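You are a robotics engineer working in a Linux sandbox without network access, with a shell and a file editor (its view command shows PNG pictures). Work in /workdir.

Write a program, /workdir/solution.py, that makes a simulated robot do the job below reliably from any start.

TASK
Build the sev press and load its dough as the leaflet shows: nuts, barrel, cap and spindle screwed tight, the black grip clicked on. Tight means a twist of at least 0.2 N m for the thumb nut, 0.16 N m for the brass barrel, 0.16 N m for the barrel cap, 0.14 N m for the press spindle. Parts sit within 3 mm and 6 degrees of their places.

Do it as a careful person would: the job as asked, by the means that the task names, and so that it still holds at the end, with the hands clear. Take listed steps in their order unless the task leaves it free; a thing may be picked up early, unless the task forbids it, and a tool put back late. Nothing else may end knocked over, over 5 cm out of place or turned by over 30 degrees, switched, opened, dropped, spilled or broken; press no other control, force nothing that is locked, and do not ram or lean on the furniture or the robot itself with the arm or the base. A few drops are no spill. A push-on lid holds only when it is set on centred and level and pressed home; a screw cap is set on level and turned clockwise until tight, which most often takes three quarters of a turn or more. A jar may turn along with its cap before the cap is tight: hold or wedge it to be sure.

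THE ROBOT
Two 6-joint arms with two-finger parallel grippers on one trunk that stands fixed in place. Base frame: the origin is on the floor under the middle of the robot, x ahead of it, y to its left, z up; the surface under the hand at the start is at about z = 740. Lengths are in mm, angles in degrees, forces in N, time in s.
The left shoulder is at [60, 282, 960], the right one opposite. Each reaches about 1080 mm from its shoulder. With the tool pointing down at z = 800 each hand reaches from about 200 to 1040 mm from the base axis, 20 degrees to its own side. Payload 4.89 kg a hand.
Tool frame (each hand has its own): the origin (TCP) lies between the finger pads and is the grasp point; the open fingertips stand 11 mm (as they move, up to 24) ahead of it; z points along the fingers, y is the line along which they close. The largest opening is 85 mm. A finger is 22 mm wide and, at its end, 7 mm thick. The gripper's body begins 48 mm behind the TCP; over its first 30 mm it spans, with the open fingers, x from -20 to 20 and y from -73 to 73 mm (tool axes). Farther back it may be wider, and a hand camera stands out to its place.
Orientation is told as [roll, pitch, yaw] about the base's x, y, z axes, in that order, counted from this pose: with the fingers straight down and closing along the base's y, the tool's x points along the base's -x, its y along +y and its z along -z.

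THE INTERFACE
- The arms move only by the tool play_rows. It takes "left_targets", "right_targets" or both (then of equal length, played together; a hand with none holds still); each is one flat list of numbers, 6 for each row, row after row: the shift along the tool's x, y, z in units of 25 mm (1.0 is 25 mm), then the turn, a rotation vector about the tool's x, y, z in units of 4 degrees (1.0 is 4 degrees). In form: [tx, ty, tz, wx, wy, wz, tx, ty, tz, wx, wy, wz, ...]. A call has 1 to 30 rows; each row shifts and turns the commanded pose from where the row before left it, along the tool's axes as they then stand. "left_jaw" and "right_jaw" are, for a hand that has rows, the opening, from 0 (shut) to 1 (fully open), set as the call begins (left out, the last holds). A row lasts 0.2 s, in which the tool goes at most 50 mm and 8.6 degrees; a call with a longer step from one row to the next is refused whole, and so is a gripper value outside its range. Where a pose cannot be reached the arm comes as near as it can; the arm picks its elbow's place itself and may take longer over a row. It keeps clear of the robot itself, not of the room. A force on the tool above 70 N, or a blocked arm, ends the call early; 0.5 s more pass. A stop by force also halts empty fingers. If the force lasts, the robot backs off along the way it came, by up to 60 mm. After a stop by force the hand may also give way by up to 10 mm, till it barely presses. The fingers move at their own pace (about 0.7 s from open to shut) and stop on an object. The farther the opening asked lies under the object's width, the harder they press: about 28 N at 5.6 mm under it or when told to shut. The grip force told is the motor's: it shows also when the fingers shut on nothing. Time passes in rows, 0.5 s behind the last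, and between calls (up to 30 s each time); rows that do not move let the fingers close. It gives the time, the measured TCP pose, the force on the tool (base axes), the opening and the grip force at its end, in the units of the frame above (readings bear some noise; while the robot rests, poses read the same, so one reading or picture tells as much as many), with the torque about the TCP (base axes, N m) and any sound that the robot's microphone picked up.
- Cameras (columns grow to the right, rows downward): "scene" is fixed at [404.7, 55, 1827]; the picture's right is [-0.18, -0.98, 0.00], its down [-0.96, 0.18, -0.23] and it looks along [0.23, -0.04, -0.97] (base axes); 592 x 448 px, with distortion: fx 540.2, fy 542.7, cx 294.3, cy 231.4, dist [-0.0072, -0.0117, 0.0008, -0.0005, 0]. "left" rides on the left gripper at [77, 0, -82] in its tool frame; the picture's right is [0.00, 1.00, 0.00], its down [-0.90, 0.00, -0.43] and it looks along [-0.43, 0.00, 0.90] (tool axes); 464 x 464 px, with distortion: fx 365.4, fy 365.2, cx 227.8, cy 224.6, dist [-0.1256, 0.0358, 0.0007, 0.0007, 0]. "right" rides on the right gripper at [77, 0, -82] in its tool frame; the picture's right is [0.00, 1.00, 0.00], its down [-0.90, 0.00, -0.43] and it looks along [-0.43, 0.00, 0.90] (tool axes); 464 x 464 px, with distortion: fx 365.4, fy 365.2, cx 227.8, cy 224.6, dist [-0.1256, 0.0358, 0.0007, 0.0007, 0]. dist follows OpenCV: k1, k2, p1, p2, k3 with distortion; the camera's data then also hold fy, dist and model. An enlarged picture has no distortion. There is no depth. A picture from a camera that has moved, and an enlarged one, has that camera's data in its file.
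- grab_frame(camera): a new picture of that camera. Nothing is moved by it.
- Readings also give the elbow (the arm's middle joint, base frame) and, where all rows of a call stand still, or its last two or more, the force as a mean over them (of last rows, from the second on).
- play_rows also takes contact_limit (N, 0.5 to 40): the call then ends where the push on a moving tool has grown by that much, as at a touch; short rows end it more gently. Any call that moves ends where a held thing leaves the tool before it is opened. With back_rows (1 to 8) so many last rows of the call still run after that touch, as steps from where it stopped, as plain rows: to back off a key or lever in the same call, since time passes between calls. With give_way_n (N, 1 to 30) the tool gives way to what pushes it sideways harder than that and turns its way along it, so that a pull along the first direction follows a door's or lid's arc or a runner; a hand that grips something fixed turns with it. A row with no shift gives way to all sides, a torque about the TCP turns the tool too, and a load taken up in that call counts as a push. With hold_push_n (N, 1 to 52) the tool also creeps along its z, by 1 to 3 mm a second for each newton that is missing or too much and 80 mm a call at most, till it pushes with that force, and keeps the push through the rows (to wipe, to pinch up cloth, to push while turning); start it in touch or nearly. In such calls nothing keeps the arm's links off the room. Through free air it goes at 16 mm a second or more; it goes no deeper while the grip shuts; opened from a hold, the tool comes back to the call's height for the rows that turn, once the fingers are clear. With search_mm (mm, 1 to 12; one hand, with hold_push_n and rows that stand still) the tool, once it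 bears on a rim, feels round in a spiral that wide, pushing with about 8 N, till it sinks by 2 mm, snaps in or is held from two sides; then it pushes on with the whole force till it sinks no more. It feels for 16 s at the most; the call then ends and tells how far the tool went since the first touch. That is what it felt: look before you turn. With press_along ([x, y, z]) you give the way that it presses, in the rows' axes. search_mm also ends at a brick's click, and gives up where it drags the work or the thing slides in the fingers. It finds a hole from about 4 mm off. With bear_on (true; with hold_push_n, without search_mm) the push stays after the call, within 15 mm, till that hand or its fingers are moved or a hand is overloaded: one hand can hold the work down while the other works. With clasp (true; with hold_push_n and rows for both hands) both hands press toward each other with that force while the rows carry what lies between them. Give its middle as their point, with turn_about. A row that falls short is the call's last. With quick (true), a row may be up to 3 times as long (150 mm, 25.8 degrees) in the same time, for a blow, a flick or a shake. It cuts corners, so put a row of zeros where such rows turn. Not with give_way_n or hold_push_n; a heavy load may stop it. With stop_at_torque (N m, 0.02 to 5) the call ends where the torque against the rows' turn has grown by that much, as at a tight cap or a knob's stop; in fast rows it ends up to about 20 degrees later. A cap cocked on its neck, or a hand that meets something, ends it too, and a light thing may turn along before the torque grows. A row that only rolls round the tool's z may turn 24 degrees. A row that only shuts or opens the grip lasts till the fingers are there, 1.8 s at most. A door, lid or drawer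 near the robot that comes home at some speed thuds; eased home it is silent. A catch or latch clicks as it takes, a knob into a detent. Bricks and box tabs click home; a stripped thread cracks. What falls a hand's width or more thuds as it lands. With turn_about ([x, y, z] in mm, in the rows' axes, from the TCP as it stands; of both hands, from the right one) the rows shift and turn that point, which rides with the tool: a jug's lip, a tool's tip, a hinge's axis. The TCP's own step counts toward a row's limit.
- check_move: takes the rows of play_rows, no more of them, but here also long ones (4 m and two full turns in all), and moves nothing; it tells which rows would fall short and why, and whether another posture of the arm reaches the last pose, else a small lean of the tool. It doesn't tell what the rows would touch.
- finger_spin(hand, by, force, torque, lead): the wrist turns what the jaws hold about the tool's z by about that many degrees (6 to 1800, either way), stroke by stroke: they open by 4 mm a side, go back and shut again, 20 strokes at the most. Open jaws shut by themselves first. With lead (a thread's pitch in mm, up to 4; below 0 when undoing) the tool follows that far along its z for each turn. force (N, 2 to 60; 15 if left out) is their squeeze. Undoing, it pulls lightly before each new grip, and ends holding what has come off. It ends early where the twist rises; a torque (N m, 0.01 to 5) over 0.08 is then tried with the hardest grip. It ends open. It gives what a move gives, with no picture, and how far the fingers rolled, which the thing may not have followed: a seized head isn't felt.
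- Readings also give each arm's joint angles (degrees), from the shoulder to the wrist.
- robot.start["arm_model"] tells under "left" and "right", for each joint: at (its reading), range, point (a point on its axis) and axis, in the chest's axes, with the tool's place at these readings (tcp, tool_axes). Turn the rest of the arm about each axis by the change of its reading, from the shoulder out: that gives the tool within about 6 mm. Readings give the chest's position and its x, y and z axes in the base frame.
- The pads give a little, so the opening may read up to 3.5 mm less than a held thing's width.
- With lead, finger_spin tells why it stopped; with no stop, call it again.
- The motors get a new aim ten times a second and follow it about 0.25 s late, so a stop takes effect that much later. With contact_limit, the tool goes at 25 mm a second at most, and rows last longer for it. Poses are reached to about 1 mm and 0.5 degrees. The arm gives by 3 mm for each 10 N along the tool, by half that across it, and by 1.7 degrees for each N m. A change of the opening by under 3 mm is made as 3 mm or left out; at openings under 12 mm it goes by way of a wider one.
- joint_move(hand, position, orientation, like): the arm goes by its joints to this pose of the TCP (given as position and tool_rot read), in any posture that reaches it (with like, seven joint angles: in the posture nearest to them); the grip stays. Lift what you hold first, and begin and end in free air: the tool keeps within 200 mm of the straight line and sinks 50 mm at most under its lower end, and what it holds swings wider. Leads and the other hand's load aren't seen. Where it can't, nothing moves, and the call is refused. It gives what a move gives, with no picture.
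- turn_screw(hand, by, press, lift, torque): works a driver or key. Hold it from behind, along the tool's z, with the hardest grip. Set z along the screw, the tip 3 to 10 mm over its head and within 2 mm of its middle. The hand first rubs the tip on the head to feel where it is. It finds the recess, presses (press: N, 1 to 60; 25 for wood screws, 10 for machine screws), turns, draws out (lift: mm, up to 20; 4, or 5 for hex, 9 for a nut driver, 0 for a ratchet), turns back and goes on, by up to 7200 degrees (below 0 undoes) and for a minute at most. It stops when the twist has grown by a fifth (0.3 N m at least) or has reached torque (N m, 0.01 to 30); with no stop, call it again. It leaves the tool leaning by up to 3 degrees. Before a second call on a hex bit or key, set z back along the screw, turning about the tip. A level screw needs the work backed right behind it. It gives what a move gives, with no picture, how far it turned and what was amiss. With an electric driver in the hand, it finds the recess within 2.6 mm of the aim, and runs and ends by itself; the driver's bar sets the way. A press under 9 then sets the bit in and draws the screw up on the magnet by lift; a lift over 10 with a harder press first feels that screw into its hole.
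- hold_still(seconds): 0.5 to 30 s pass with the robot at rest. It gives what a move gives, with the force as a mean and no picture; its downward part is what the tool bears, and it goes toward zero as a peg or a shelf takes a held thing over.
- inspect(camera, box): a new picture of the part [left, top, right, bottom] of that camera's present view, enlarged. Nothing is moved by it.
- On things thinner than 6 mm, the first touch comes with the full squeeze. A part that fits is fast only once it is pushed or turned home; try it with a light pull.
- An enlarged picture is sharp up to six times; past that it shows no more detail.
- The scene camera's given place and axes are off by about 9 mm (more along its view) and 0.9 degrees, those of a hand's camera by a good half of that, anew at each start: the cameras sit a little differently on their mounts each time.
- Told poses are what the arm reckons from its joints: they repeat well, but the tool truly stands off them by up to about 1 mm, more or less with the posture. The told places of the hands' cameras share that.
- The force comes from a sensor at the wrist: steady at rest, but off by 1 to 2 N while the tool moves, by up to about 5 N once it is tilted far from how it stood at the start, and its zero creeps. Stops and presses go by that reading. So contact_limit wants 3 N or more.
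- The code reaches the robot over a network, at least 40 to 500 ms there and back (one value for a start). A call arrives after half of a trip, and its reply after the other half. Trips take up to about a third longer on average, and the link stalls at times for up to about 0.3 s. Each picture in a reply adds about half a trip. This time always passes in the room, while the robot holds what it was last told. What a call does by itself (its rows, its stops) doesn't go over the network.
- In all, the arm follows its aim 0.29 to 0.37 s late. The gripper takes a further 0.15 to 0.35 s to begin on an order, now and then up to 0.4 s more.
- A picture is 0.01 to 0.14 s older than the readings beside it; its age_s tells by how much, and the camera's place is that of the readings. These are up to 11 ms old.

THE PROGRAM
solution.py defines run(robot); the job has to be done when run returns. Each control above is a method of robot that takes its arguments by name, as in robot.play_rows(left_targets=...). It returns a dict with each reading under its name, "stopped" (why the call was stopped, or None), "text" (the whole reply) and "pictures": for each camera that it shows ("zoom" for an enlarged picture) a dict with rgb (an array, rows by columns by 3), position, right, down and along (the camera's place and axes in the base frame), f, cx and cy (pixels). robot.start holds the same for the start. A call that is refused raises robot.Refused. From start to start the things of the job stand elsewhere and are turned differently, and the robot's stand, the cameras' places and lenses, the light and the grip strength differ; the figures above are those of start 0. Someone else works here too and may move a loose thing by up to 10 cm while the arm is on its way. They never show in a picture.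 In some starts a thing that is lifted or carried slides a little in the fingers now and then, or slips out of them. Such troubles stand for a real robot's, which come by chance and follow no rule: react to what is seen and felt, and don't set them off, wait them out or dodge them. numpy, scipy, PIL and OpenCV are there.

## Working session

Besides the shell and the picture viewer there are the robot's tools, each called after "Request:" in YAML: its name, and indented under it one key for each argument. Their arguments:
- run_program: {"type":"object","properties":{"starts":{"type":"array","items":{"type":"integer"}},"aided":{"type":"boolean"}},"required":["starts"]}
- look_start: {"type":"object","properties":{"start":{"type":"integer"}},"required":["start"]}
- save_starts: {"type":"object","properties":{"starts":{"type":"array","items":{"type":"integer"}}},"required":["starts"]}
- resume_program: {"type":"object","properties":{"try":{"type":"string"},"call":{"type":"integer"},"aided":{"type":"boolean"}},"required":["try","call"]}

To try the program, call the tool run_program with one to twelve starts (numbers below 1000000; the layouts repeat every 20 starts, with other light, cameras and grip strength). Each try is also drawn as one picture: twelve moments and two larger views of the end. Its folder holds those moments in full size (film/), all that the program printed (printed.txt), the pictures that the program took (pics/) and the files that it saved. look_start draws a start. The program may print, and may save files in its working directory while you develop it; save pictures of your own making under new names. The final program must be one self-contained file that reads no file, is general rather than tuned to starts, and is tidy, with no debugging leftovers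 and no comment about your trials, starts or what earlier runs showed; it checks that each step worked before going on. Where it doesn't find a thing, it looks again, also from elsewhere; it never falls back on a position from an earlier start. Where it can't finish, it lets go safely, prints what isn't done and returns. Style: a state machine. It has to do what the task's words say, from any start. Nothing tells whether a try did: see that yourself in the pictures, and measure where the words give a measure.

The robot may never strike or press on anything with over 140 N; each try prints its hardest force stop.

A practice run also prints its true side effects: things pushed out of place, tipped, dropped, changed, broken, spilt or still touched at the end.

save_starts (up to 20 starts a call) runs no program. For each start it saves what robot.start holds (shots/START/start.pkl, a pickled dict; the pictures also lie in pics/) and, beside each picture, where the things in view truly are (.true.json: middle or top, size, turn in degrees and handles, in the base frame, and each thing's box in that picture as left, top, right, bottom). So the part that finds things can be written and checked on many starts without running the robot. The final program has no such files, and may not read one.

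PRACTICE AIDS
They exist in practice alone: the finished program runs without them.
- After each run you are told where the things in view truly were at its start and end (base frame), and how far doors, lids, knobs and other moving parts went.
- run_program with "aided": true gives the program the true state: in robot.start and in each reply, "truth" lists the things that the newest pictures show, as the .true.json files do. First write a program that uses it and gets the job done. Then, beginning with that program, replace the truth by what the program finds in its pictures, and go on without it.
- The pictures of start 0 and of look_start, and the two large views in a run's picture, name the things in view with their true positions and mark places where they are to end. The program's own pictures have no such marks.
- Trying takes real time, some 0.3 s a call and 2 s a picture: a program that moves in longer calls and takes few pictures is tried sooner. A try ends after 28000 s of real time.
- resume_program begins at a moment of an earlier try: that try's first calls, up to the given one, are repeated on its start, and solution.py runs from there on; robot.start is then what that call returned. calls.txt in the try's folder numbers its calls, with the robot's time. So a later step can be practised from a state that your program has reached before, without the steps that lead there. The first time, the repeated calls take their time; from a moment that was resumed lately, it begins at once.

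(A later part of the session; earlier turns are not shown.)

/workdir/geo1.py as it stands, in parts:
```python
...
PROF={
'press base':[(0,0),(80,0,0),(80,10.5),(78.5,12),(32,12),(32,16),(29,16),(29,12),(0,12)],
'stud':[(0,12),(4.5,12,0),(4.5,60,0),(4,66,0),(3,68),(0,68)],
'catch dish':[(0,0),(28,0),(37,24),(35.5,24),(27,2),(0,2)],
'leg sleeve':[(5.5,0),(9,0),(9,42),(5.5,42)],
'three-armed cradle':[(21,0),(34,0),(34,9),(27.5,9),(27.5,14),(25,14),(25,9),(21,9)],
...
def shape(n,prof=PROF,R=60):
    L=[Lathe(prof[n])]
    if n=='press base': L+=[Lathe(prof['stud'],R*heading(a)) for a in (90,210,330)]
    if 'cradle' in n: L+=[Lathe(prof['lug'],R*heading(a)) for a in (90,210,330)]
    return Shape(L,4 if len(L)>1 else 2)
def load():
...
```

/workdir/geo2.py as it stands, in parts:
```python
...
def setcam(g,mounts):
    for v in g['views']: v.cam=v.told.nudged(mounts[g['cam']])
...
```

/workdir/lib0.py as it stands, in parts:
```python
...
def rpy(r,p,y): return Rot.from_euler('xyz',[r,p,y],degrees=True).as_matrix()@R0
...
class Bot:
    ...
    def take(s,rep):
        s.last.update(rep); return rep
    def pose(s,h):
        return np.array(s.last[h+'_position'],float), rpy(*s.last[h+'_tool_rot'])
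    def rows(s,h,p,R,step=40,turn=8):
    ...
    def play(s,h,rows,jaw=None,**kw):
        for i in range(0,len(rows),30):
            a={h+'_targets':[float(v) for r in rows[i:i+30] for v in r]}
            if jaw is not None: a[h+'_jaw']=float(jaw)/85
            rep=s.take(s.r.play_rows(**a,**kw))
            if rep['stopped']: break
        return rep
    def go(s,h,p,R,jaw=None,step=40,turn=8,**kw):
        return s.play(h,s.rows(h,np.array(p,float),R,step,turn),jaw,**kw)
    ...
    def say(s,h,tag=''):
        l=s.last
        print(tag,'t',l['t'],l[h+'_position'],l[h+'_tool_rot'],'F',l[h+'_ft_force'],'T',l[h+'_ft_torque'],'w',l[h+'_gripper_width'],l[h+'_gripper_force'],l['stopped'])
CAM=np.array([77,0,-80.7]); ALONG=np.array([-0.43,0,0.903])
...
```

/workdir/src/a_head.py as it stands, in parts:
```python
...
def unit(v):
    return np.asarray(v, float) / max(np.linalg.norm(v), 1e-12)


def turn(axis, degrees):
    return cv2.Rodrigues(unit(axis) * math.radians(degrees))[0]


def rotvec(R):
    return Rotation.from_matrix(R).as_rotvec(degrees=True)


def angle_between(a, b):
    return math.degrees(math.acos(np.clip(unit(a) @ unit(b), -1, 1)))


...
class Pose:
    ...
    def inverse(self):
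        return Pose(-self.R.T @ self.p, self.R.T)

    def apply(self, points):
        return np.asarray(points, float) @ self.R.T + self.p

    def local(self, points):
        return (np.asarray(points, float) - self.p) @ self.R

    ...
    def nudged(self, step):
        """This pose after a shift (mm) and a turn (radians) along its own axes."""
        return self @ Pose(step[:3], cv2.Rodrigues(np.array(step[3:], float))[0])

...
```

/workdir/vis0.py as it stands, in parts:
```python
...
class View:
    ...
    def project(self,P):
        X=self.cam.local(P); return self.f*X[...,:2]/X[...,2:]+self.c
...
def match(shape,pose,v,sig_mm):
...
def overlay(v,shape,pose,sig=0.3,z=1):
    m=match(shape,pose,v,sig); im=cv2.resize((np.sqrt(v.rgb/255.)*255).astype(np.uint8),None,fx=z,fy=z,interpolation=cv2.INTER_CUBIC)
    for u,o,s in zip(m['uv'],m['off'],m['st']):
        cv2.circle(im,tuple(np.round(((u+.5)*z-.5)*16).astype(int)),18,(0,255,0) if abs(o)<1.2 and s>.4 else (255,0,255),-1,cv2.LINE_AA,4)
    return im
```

View /workdir/v/a.png

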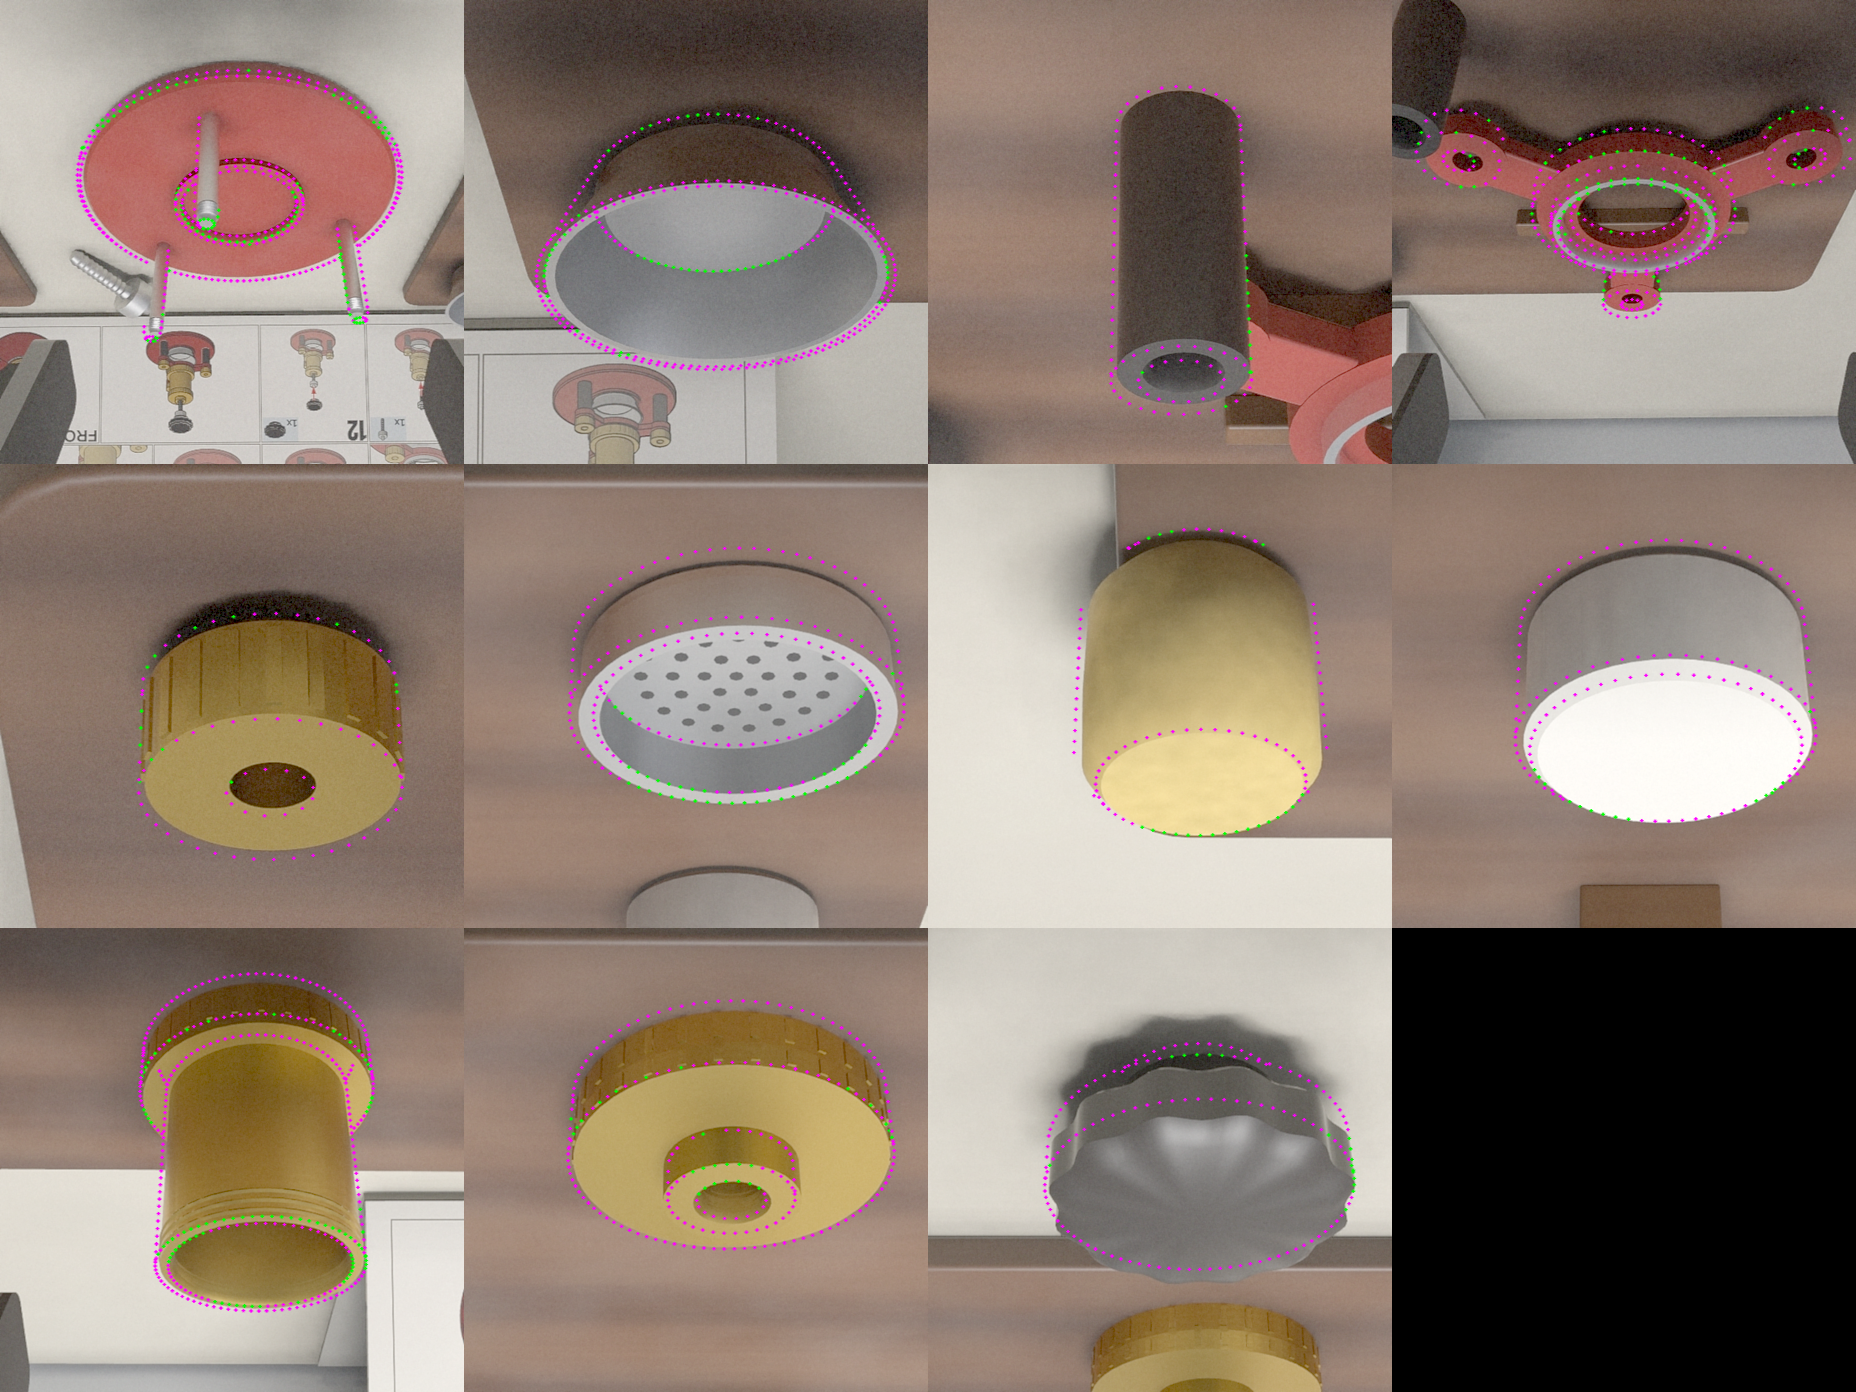

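```bash
cd /workdir && cat > geo3.py <<'E'
from geo2 import *
import scipy.sparse as sp
G=[g for g in load() if g['tilt']==0]
for g in G:
    if 'cradle' in g['n']: g['pose']=g['pose']@Pose([0,-15,0])
    g['p0']=g['pose']; g['jit']=np.zeros((4,2))
mounts=pickle.load(open('mounts0.pkl','rb'))
PROF['black hand grip']=[(0,0),(16,0),(16,10,0),(26.5,12,0),(26.5,23,0),(0,26)]
prof={k:[list(v) for v in p] for k,p in PROF.items()}
RR=60.
G=[g for g in G if 'grip' not in g['n']]
idx={};n=0
def reg(k,m):
    global n; idx[k]=n;n+=m
for c in mounts: reg(c,6)
for i,g in enumerate(G):
    reg(('p',i),6)
    for j in range(4): reg(('j',i,j),2)
for k,p in prof.items(): reg(k,2*len(p))
reg('R',1)
def lname(nm,k): return nm if k==0 else 'stud' if nm=='press base' else 'lug'
for it,sig in enumerate([2,2,1.5,1.5,1,1,1,.7,.7,.5,.5,.5,.3,.3,.3,.3]):
    H=np.zeros((n,n));b=np.zeros(n);free=it>=4;res=[]
    for i,g in enumerate(G):
        setcam(g,mounts);sh=shape(g['n'],prof,RR);pose=g['pose']
        for j,v in enumerate(g['views']):
            v.cam=v.cam.nudged(np.r_[g['jit'][j],0,0,0,0])
            m=match(sh,pose,v,sig);N=len(m['P']);J=np.zeros((N,n))
            X=v.cam.local(pose.apply(m['P']))
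            a=np.c_[m['n'],-(m['n']*X[:,:2]).sum(1)/X[:,2]]*(v.f/X[:,2:])
            J[:,idx[g['cam']]:][:,:6]=np.c_[-a,-np.cross(X,a)]
            J[:,idx['j',i,j]:][:,:2]=-a[:,:2]
            al=a@v.cam.R.T@pose.R
            J[:,idx['p',i]:][:,:6]=np.c_[al,np.cross(m['P'],al)]
            if free:
              for q in range(N):
                k,i0,i1,t=m['I'][q];k=int(k);L=sh.lathes[k];rad=unit((m['P'][q]-L.at)*[1,1,0])
                o=idx[lname(g['n'],k)]
                for ii,w in ((int(i0),1-t),(int(i1),t)):
                    J[q,o+2*ii]+=w*al[q]@rad;J[q,o+2*ii+1]+=w*al[q][2]
                if k: J[q,idx['R']]=al[q]@unit(L.at)
            w=m['w']/1.0**2
            H+=J.T@(J*w[:,None]);b+=J.T@(w*m['off']);res.append((m['w']).mean())
    def prior(k,val,s):
        for q,(vv,ss) in enumerate(zip(np.atleast_1d(val),np.broadcast_to(s,np.atleast_1d(val).shape))):
            H[idx[k]+q,idx[k]+q]+=1/ss**2;b[idx[k]+q]-=vv/ss**2
    for c in mounts: prior(c,mounts[c],[4]*3+[.008]*3)
    for i,g in enumerate(G):
        d=g['p0'].inverse()@g['pose']; prior(('p',i),np.r_[d.p,np.radians(rotvec(d.R))],[.6,.6,.3,.001,.001,.05])
        for j in range(4): prior(('j',i,j),g['jit'][j],0.3)
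    for k,p in prof.items():
        P0=np.array([v[:2] for v in PROF[k]],float);P1=np.array([v[:2] for v in p],float)
        s=np.full(P0.shape,1.0); s[P0[:,0]==0]=.01; s[P0[:,1]==0,1]=.2
        if k not in('stud','lug'):
            s[P0[:,1]==P0[:,1].max(),1]=0.02 if k!='press base' else 1
            if k in('press base','steel die','leg sleeve','white piston','catch dish'): s[P0[:,0]==P0[:,0].max(),0]=0.03
        prior(k,(P1-P0).ravel(),s.ravel())
    prior('R',RR-60,1)
    x=np.linalg.solve(H,b)
    for c in mounts: mounts[c]=mounts[c]+x[idx[c]:][:6]
    for i,g in enumerate(G):
        g['pose']=g['pose'].nudged(x[idx['p',i]:][:6])
        for j in range(4): g['jit'][j]+=x[idx['j',i,j]:][:2]
    for k,p in prof.items():
        for q,v in enumerate(p): v[0]=max(0,v[0]+x[idx[k]+2*q]) if v[0]>0 else 0;v[1]+=x[idx[k]+2*q+1]
    RR+=x[idx['R']]
print(np.mean(res))
for c in mounts: print(c,mounts[c][:3].round(2),np.degrees(mounts[c][3:]).round(2))
for k,p in prof.items(): print(k,[(round(float(v[0]),1),round(float(v[1]),1)) for v in p])
print(RR)
for g in G: print(g['cam'],g['n'],(g['pose'].p-g['p0'].p).round(2),round(g['pose'].tilt,2),g['jit'].round(2).tolist())
pickle.dump((mounts,prof,[(g['cam'],g['n'],g['pose'].p,g['pose'].R) for g in G]),open('geo.pkl','wb'))
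ims=[]
for g in G:
    if g['cam'][0]==6 and (g['n']!='press base' or g['cam'][1]=='left'):
        ims+=[overlay(g['views'][1],shape(g['n'],prof,RR),g['pose'])]
        if 'cradle' in g['n'] or 'brass' in g['n']:ims+=[overlay(g['views'][0],shape(g['n'],prof,RR),g['pose'])]
Image.fromarray(np.vstack([np.hstack(ims[i:i+4]) for i in range(0,len(ims),4)])).save('v/a.png')
E
time python3 geo3.py
```

```text
0.7015059139609018
(0, 'right') [ 1.42 -1.29  1.06] [-0.21  0.35  0.23]
(6, 'right') [-9.22 -0.16 -9.8 ] [-0.01  0.75 -0.16]
(0, 'left') [ 1.02  2.49 -0.22] [ 0.24  0.09 -0.07]
(6, 'left') [-4.22 -3.17 -9.47] [-0.25  0.09  0.12]
press base [(0.0, 0.0), (80.0, -0.0), (80.0, 10.3), (80.0, 10.3), (31.7, 10.7), (31.6, 14.0), (28.9, 13.5), (29.3, 12.1), (0.0, 12.0)]
stud [(0.0, 12.0), (3.9, 12.0), (4.0, 60.0), (4.1, 66.0), (3.0, 68.6), (0.0, 68.0)]
catch dish [(0.0, 0.0), (27.1, 0.3), (37.1, 24.0), (37.1, 24.0), (25.6, 4.0), (0.0, 2.0)]
leg sleeve [(4.7, 0.0), (9.0, -0.0), (9.0, 42.0), (5.5, 42.0)]
three-armed cradle [(20.7, -0.1), (34.0, -0.1), (34.1, 8.1), (27.9, 7.9), (28.1, 14.0), (25.8, 14.0), (24.9, 8.2), (19.9, 8.0)]
lug [(5.9, 0.1), (12.4, -0.1), (12.5, 8.1), (4.6, 8.1)]
thumb nut [(4.8, 0.3), (8.2, 0.0), (8.0, 3.0), (12.8, 3.8), (12.9, 15.0), (4.3, 15.0)]
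steel die [(0.0, 0.0), (24.4, 0.2), (24.4, 12.0), (21.2, 12.0), (21.3, 3.0), (0.0, 3.0)]
dough roll [(0.0, 0.0), (16.1, 0.0), (19.3, 4.0), (19.8, 33.2), (16.1, 38.0), (0.0, 38.0)]
white piston [(0.0, 0.0), (19.0, 0.0), (20.5, 1.9), (20.6, 20.0), (18.5, 22.0), (0.0, 22.0)]
brass barrel [(27.0, -0.0), (32.1, 0.0), (32.1, 14.4), (24.7, 14.4), (24.8, 65.5), (22.4, 65.5), (21.2, 11.3), (28.0, 14.0)]
barrel cap [(25.0, 0.0), (29.0, 0.0), (29.1, 12.1), (11.1, 10.9), (12.5, 20.0), (7.0, 20.0), (6.0, 7.0), (25.0, 7.0)]
press spindle [(0.0, 0.0), (3.5, 0.0), (5.0, 3.0), (5.0, 44.0), (12.7, 44.0), (12.7, 56.0), (5.0, 56.0), (5.0, 65.0), (3.0, 68.0), (0.0, 68.0)]
black hand grip [(0.0, 0.0), (16.0, 0.0), (16.0, 10.0), (26.5, 12.0), (26.5, 23.0), (0.0, 26.0)]
60.049427436619816
(6, 'left') press base [ 0.03  0.27 -0.69] 0.03 [[0.08, 0.13], [-0.19, 0.4], [0.11, 0.03], [-0.03, -0.27]]
(6, 'left') catch dish [ 0.2   0.08 -0.02] 0.05 [[0.11, 0.29], [-0.13, 0.4], [-0.07, -0.25], [-0.08, -0.3]]
(6, 'left') leg sleeve [ 0.21  0.39 -0.11] 0.03 [[0.02, -0.19], [0.01, 0.36], [-0.07, -0.09], [-0.22, -0.15]]
(6, 'left') three-armed cradle [ 0.24  0.38 -0.17] 0.03 [[0.09, 0.11], [0.13, 0.44], [0.12, -0.32], [0.19, -0.23]]
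(6, 'left') thumb nut [ 0.28  0.34 -0.11] 0.02 [[0.07, -0.23], [-0.05, 0.42], [-0.16, -0.28], [0.04, -0.28]]
(6, 'right') press base [ 0.45  0.07 -0.01] 0.03 [[0.33, 0.29], [0.23, 0.14], [0.02, -0.18], [-0.01, -0.08]]
(6, 'right') steel die [ 0.6  -0.02 -0.06] 0.06 [[0.3, 0.0], [-0.05, -0.06], [-0.15, -0.41], [-0.18, 0.28]]
(6, 'right') dough roll [0.4  0.08 0.2 ] 0.02 [[-0.05, 0.14], [0.07, -0.12], [-0.11, 0.01], [-0.09, -0.04]]
(6, 'right') white piston [0.47 0.03 0.46] 0.03 [[-0.21, 0.15], [-0.08, 0.15], [0.11, -0.15], [0.07, 0.19]]
(6, 'right') brass barrel [0.43 0.09 0.17] 0.05 [[0.1, -0.09], [0.06, -0.02], [-0.23, -0.08], [-0.1, -0.27]]
(6, 'right') barrel cap [0.45 0.09 0.4 ] 0.06 [[0.21, -0.01], [0.14, 0.13], [-0.27, -0.16], [-0.18, 0.2]]
(0, 'left') press base [-0.24  1.88 -0.76] 0.03 [[0.23, 0.07], [-0.26, 0.3], [0.1, -0.15], [0.06, -0.23]]
(0, 'left') catch dish [-0.42  1.32 -0.05] 0.02 [[0.33, -0.03], [-0.41, 0.47], [0.14, 0.71], [-0.03, -0.52]]
(0, 'left') leg sleeve [-0.26  1.42 -0.17] 0.04 [[0.3, -0.08], [-0.3, 0.3], [-0.01, -0.18], [0.09, -0.35]]
(0, 'left') thumb nut [-0.21  1.31 -0.08] 0.02 [[0.03, -0.15], [-0.23, 0.41], [-0.1, -0.24], [0.07, -0.33]]
(0, 'right') press base [0.08 1.02 0.83] 0.06 [[-0.41, -0.76], [-0.46, 0.2], [0.02, -0.49], [-0.48, 0.43]]
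(0, 'right') steel die [0.66 0.94 0.21] 0.02 [[0.49, 0.07], [-0.21, -0.48], [-0.16, -0.2], [0.31, 0.56]]
(0, 'right') dough roll [0.33 0.93 0.56] 0.0 [[0.09, -0.05], [-0.08, -0.54], [0.03, -0.17], [-0.08, 0.46]]
(0, 'right') white piston [0.39 1.01 0.77] 0.02 [[0.07, 0.06], [-0.07, -0.24], [0.31, -0.35], [0.22, 0.76]]
(0, 'right') brass barrel [0.6  0.8  0.83] 0.01 [[0.44, 0.15], [-0.1, -0.1], [-0.23, -0.11], [-0.02, 0.51]]
(0, 'right') barrel cap [0.41 0.96 0.56] 0.04 [[0.28, 0.19], [-0.12, -0.18], [0.07, -0.23], [0.1, 0.5]]
real	0m19.961s
user	0m35.456s
sys	0m0.577s
```

View /workdir/v/a.png

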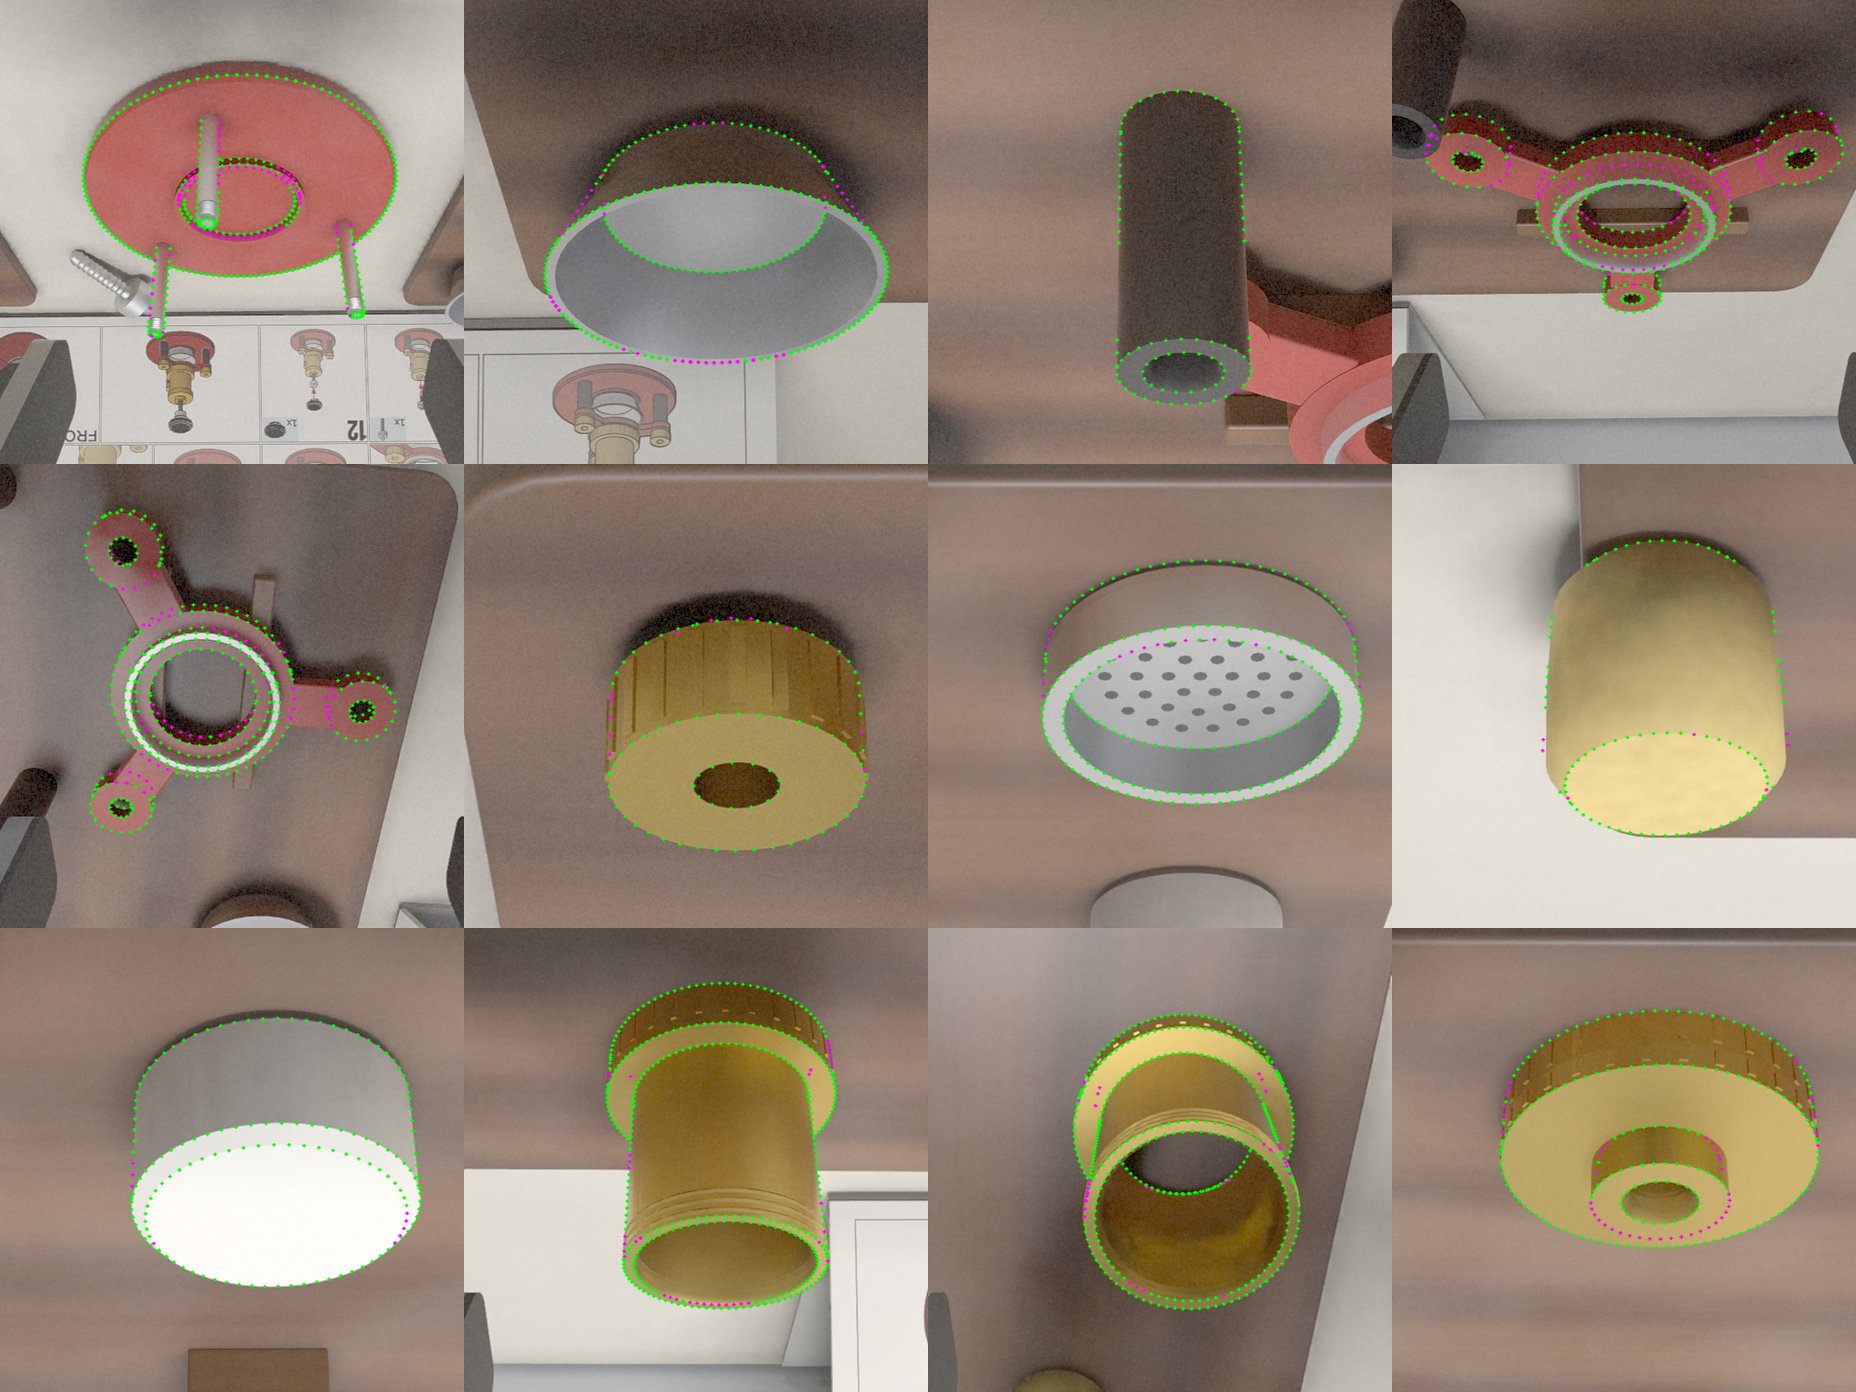

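```bash
cd /workdir && cat > geo4.py <<'E'
from geo2 import *
mounts,prof,poses=pickle.load(open('geo.pkl','rb'))
G=load()
def sideview(g,v,pose,half,name):
    """resample the picture on the plane through the axis that faces the camera"""
    e=pose.local(v.cam.p); t=unit(np.cross(EZ,e))
    H=max(x[1] for x in PROF[g['n']])
    r,z=np.meshgrid(np.arange(-half,half,.125),np.arange(H+6,-6,-.125))
    P=r[...,None]*t+z[...,None]*EZ
    im=cv2.remap((np.sqrt(v.rgb/255.)*255).astype(np.uint8),v.project(pose.apply(P)).astype(np.float32),None,cv2.INTER_CUBIC)
    for zz in range(0,int(H)+3,2):
        y=int((H+6-zz)*8); cv2.line(im,(0,y),(20 if zz%10==0 else 8,y),(255,0,0)); 
        if zz%10==0: cv2.putText(im,str(zz),(22,y+4),0,.4,(255,0,0))
    for rr in range(-half,half): cv2.line(im,((rr+half)*8,0),((rr+half)*8,16 if rr%5==0 else 6),(255,0,0))
    print(name,'elev',90-angle_between(e-[0,0,H/2],EZ))
    return im
def fit(g,sh,pose,sigs=(3,3,2,2,1,1,.5,.5,.3)):
    for sig in sigs:
        H=np.diag([.01]*3+[10]*3);b=np.zeros(6);sc=[]
        for v in g['views']:
            m=match(sh,pose,v,sig);X=v.cam.local(pose.apply(m['P']))
            a=np.c_[m['n'],-(m['n']*X[:,:2]).sum(1)/X[:,2]]*(v.f/X[:,2:]);al=a@v.cam.R.T@pose.R
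            J=np.c_[al,np.cross(m['P'],al)];H+=J.T@(J*m['w'][:,None]);b+=J.T@(m['w']*m['off']);sc.append(m['w'].mean())
        pose=pose.nudged(np.linalg.solve(H,b))
    return pose,np.mean(sc)
ims=[]
for g in G:
    setcam(g,mounts)
    if g['tilt']>45 and g['n']!='leg sleeve':
        sh=shape(g['n'],prof);H=max(x[1] for x in PROF[g['n']]);c=[]
        for a in range(0,360,15):
            R=turn(EZ,a)@turn(EY,g['tilt']);c.append(fit(g,sh,Pose(g['c']-R[:,2]*H/2,R),(2,2,1,1,.5))+(a,))
        p,s,a=max(c,key=lambda x:x[1]);p,s=fit(g,sh,p,(.5,.3,.3,.3));print(g['n'],s,a,g['yaw'],p.tilt,p.apply([0,0,H/2])-g['c'])
        vs=sorted(g['views'],key=lambda v:abs(90-angle_between(p.local(v.cam.p)-[0,0,H/2],EZ)))
        ims+=[sideview(g,v,p,18,g['n']) for v in (vs[0],vs[-1])]
Hh=max(i.shape[0] for i in ims)
Image.fromarray(np.hstack([np.pad(i,((0,Hh-i.shape[0]),(0,0),(0,0))) for i in ims])).save('v/a.png')
g=[g for g in G if 'grip' in g['n']][0]
print(g['yaw'])
ims=[]
for v in g['views']:
    x,y=np.meshgrid(np.arange(-32,32,1/7),np.arange(32,-32,-1/7))
    im=cv2.remap((np.sqrt(v.rgb/255.)*255).astype(np.uint8),v.project(g['pose'].apply(np.dstack([x,y,0*x+22]))).astype(np.float32),None,cv2.INTER_CUBIC)
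    for r in (25,28): cv2.circle(im,(224,224),r*7,(255,0,0))
    ims.append(im)
Image.fromarray(np.hstack(ims)).save('v/b.png')
E
time python3 geo4.py
```

```text
press spindle 0.13831049040236915 45 -61.0 78.06127432831032 [0.71541755 0.33270881 0.48583447]
press spindle elev -4.4215162400994075
press spindle elev -30.7423088405194
thumb nut 0.3192853547638778 180 87.0 91.2690463193407 [-0.56563468  0.85928302 -0.65507758]
thumb nut elev -0.11528491430746612
thumb nut elev 52.87915316271706
press spindle 0.09776949719019082 90 -86.0 78.85440421858732 [0.31690577 0.40078686 0.3985199 ]
press spindle elev 2.9405859822652474
press spindle elev 36.73170582014956
-28.0
real	0m8.714s
user	0m8.296s
sys	0m0.620s
```

View /workdir/v/a.png

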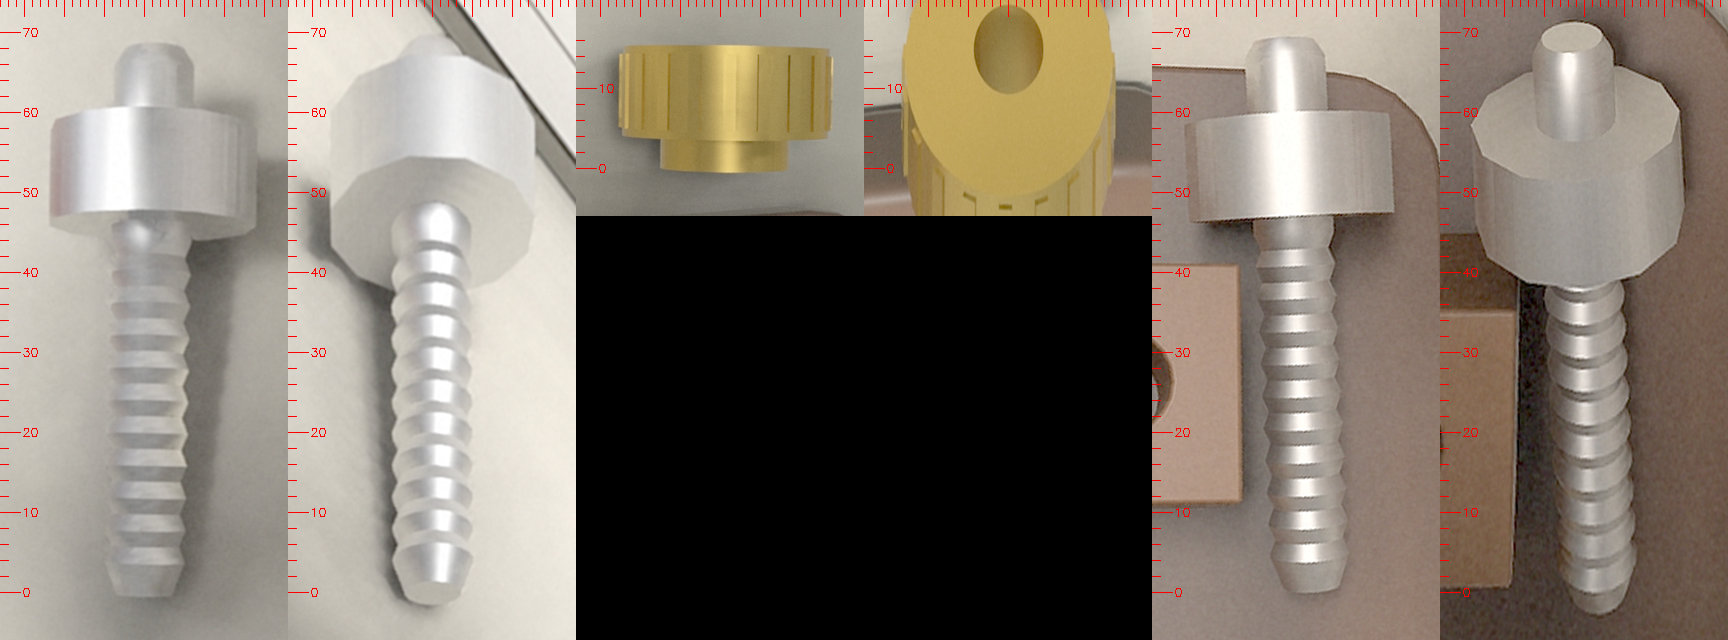

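View /workdir/v/b.png

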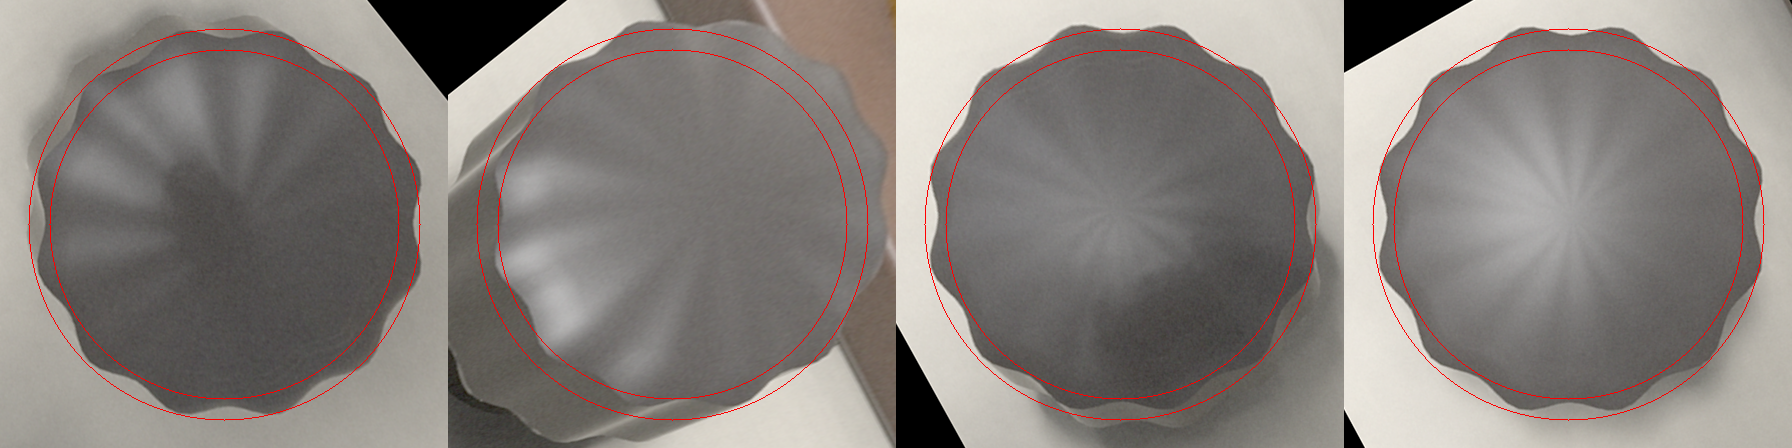

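```bash
cd /workdir && cat >> lib0.py <<'E'
def both(b,goals,step=48,turn=8.4):
    n=max(len(b.rows(h,np.array(p,float),R,step,turn)) for h,(p,R) in goals.items())
    a={}
    for h,(p,R) in goals.items():
        p0,Ra=b.pose(h);w=Rot.from_matrix(Ra.T@R).as_rotvec(degrees=True);out=[];Rc=Ra
        for i in range(n):
            out+=list(Rc.T@(np.array(p)-p0)/n/25)+list(w/n/4);Rc=Rc@Rot.from_rotvec(w/n,degrees=True).as_matrix()
        a[h+'_targets']=[float(v) for v in out]
    return b.take(b.r.play_rows(**a))
E
cat lib0.py > solution.py; cat >> solution.py <<'E'
def run(robot):
    b=Bot(robot); D=[]
    R=rpy(0,12,0)
    for x,y in [(400,170),(560,170),(720,170),(720,430),(560,430),(400,430)]:
        both(b,{h:(np.array([x,yy,1170])-R@CAM,R) for h,yy in (('left',y),('right',y-500))})
        for h in ('left','right'):
            pic=robot.inspect(camera=h,box=[0,0,464,464])['pictures']['zoom']
            p,Rr=b.pose(h)
            D.append(dict(h=h,pic=pic,p=p,R=Rr,q=b.last[h+'_joint angles']))
    pickle.dump(D,open('survey.pkl','wb'))
    if abs(robot.start['left_position'][0]-670.7)<2:
        b.go('right',[650,-50,900],rpy(0,0,0)); b.say('right')
        for d in [(0,0,0)]*3+[(0,.3,0)]*5+[(0,-.3,0)]*6+[(.3,0,0)]*4+[(-.3,0,0)]*4+[(0,0,10),(0,0,-10),(0,20,0),(0,0,0),(0,-20,0),(0,0,0)]:
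            b.play('right',[[v/25 for v in d]+[0,0,0]]); print(d,b.last['right_position'],b.last['t'])
E
```

```text
(no output)
```

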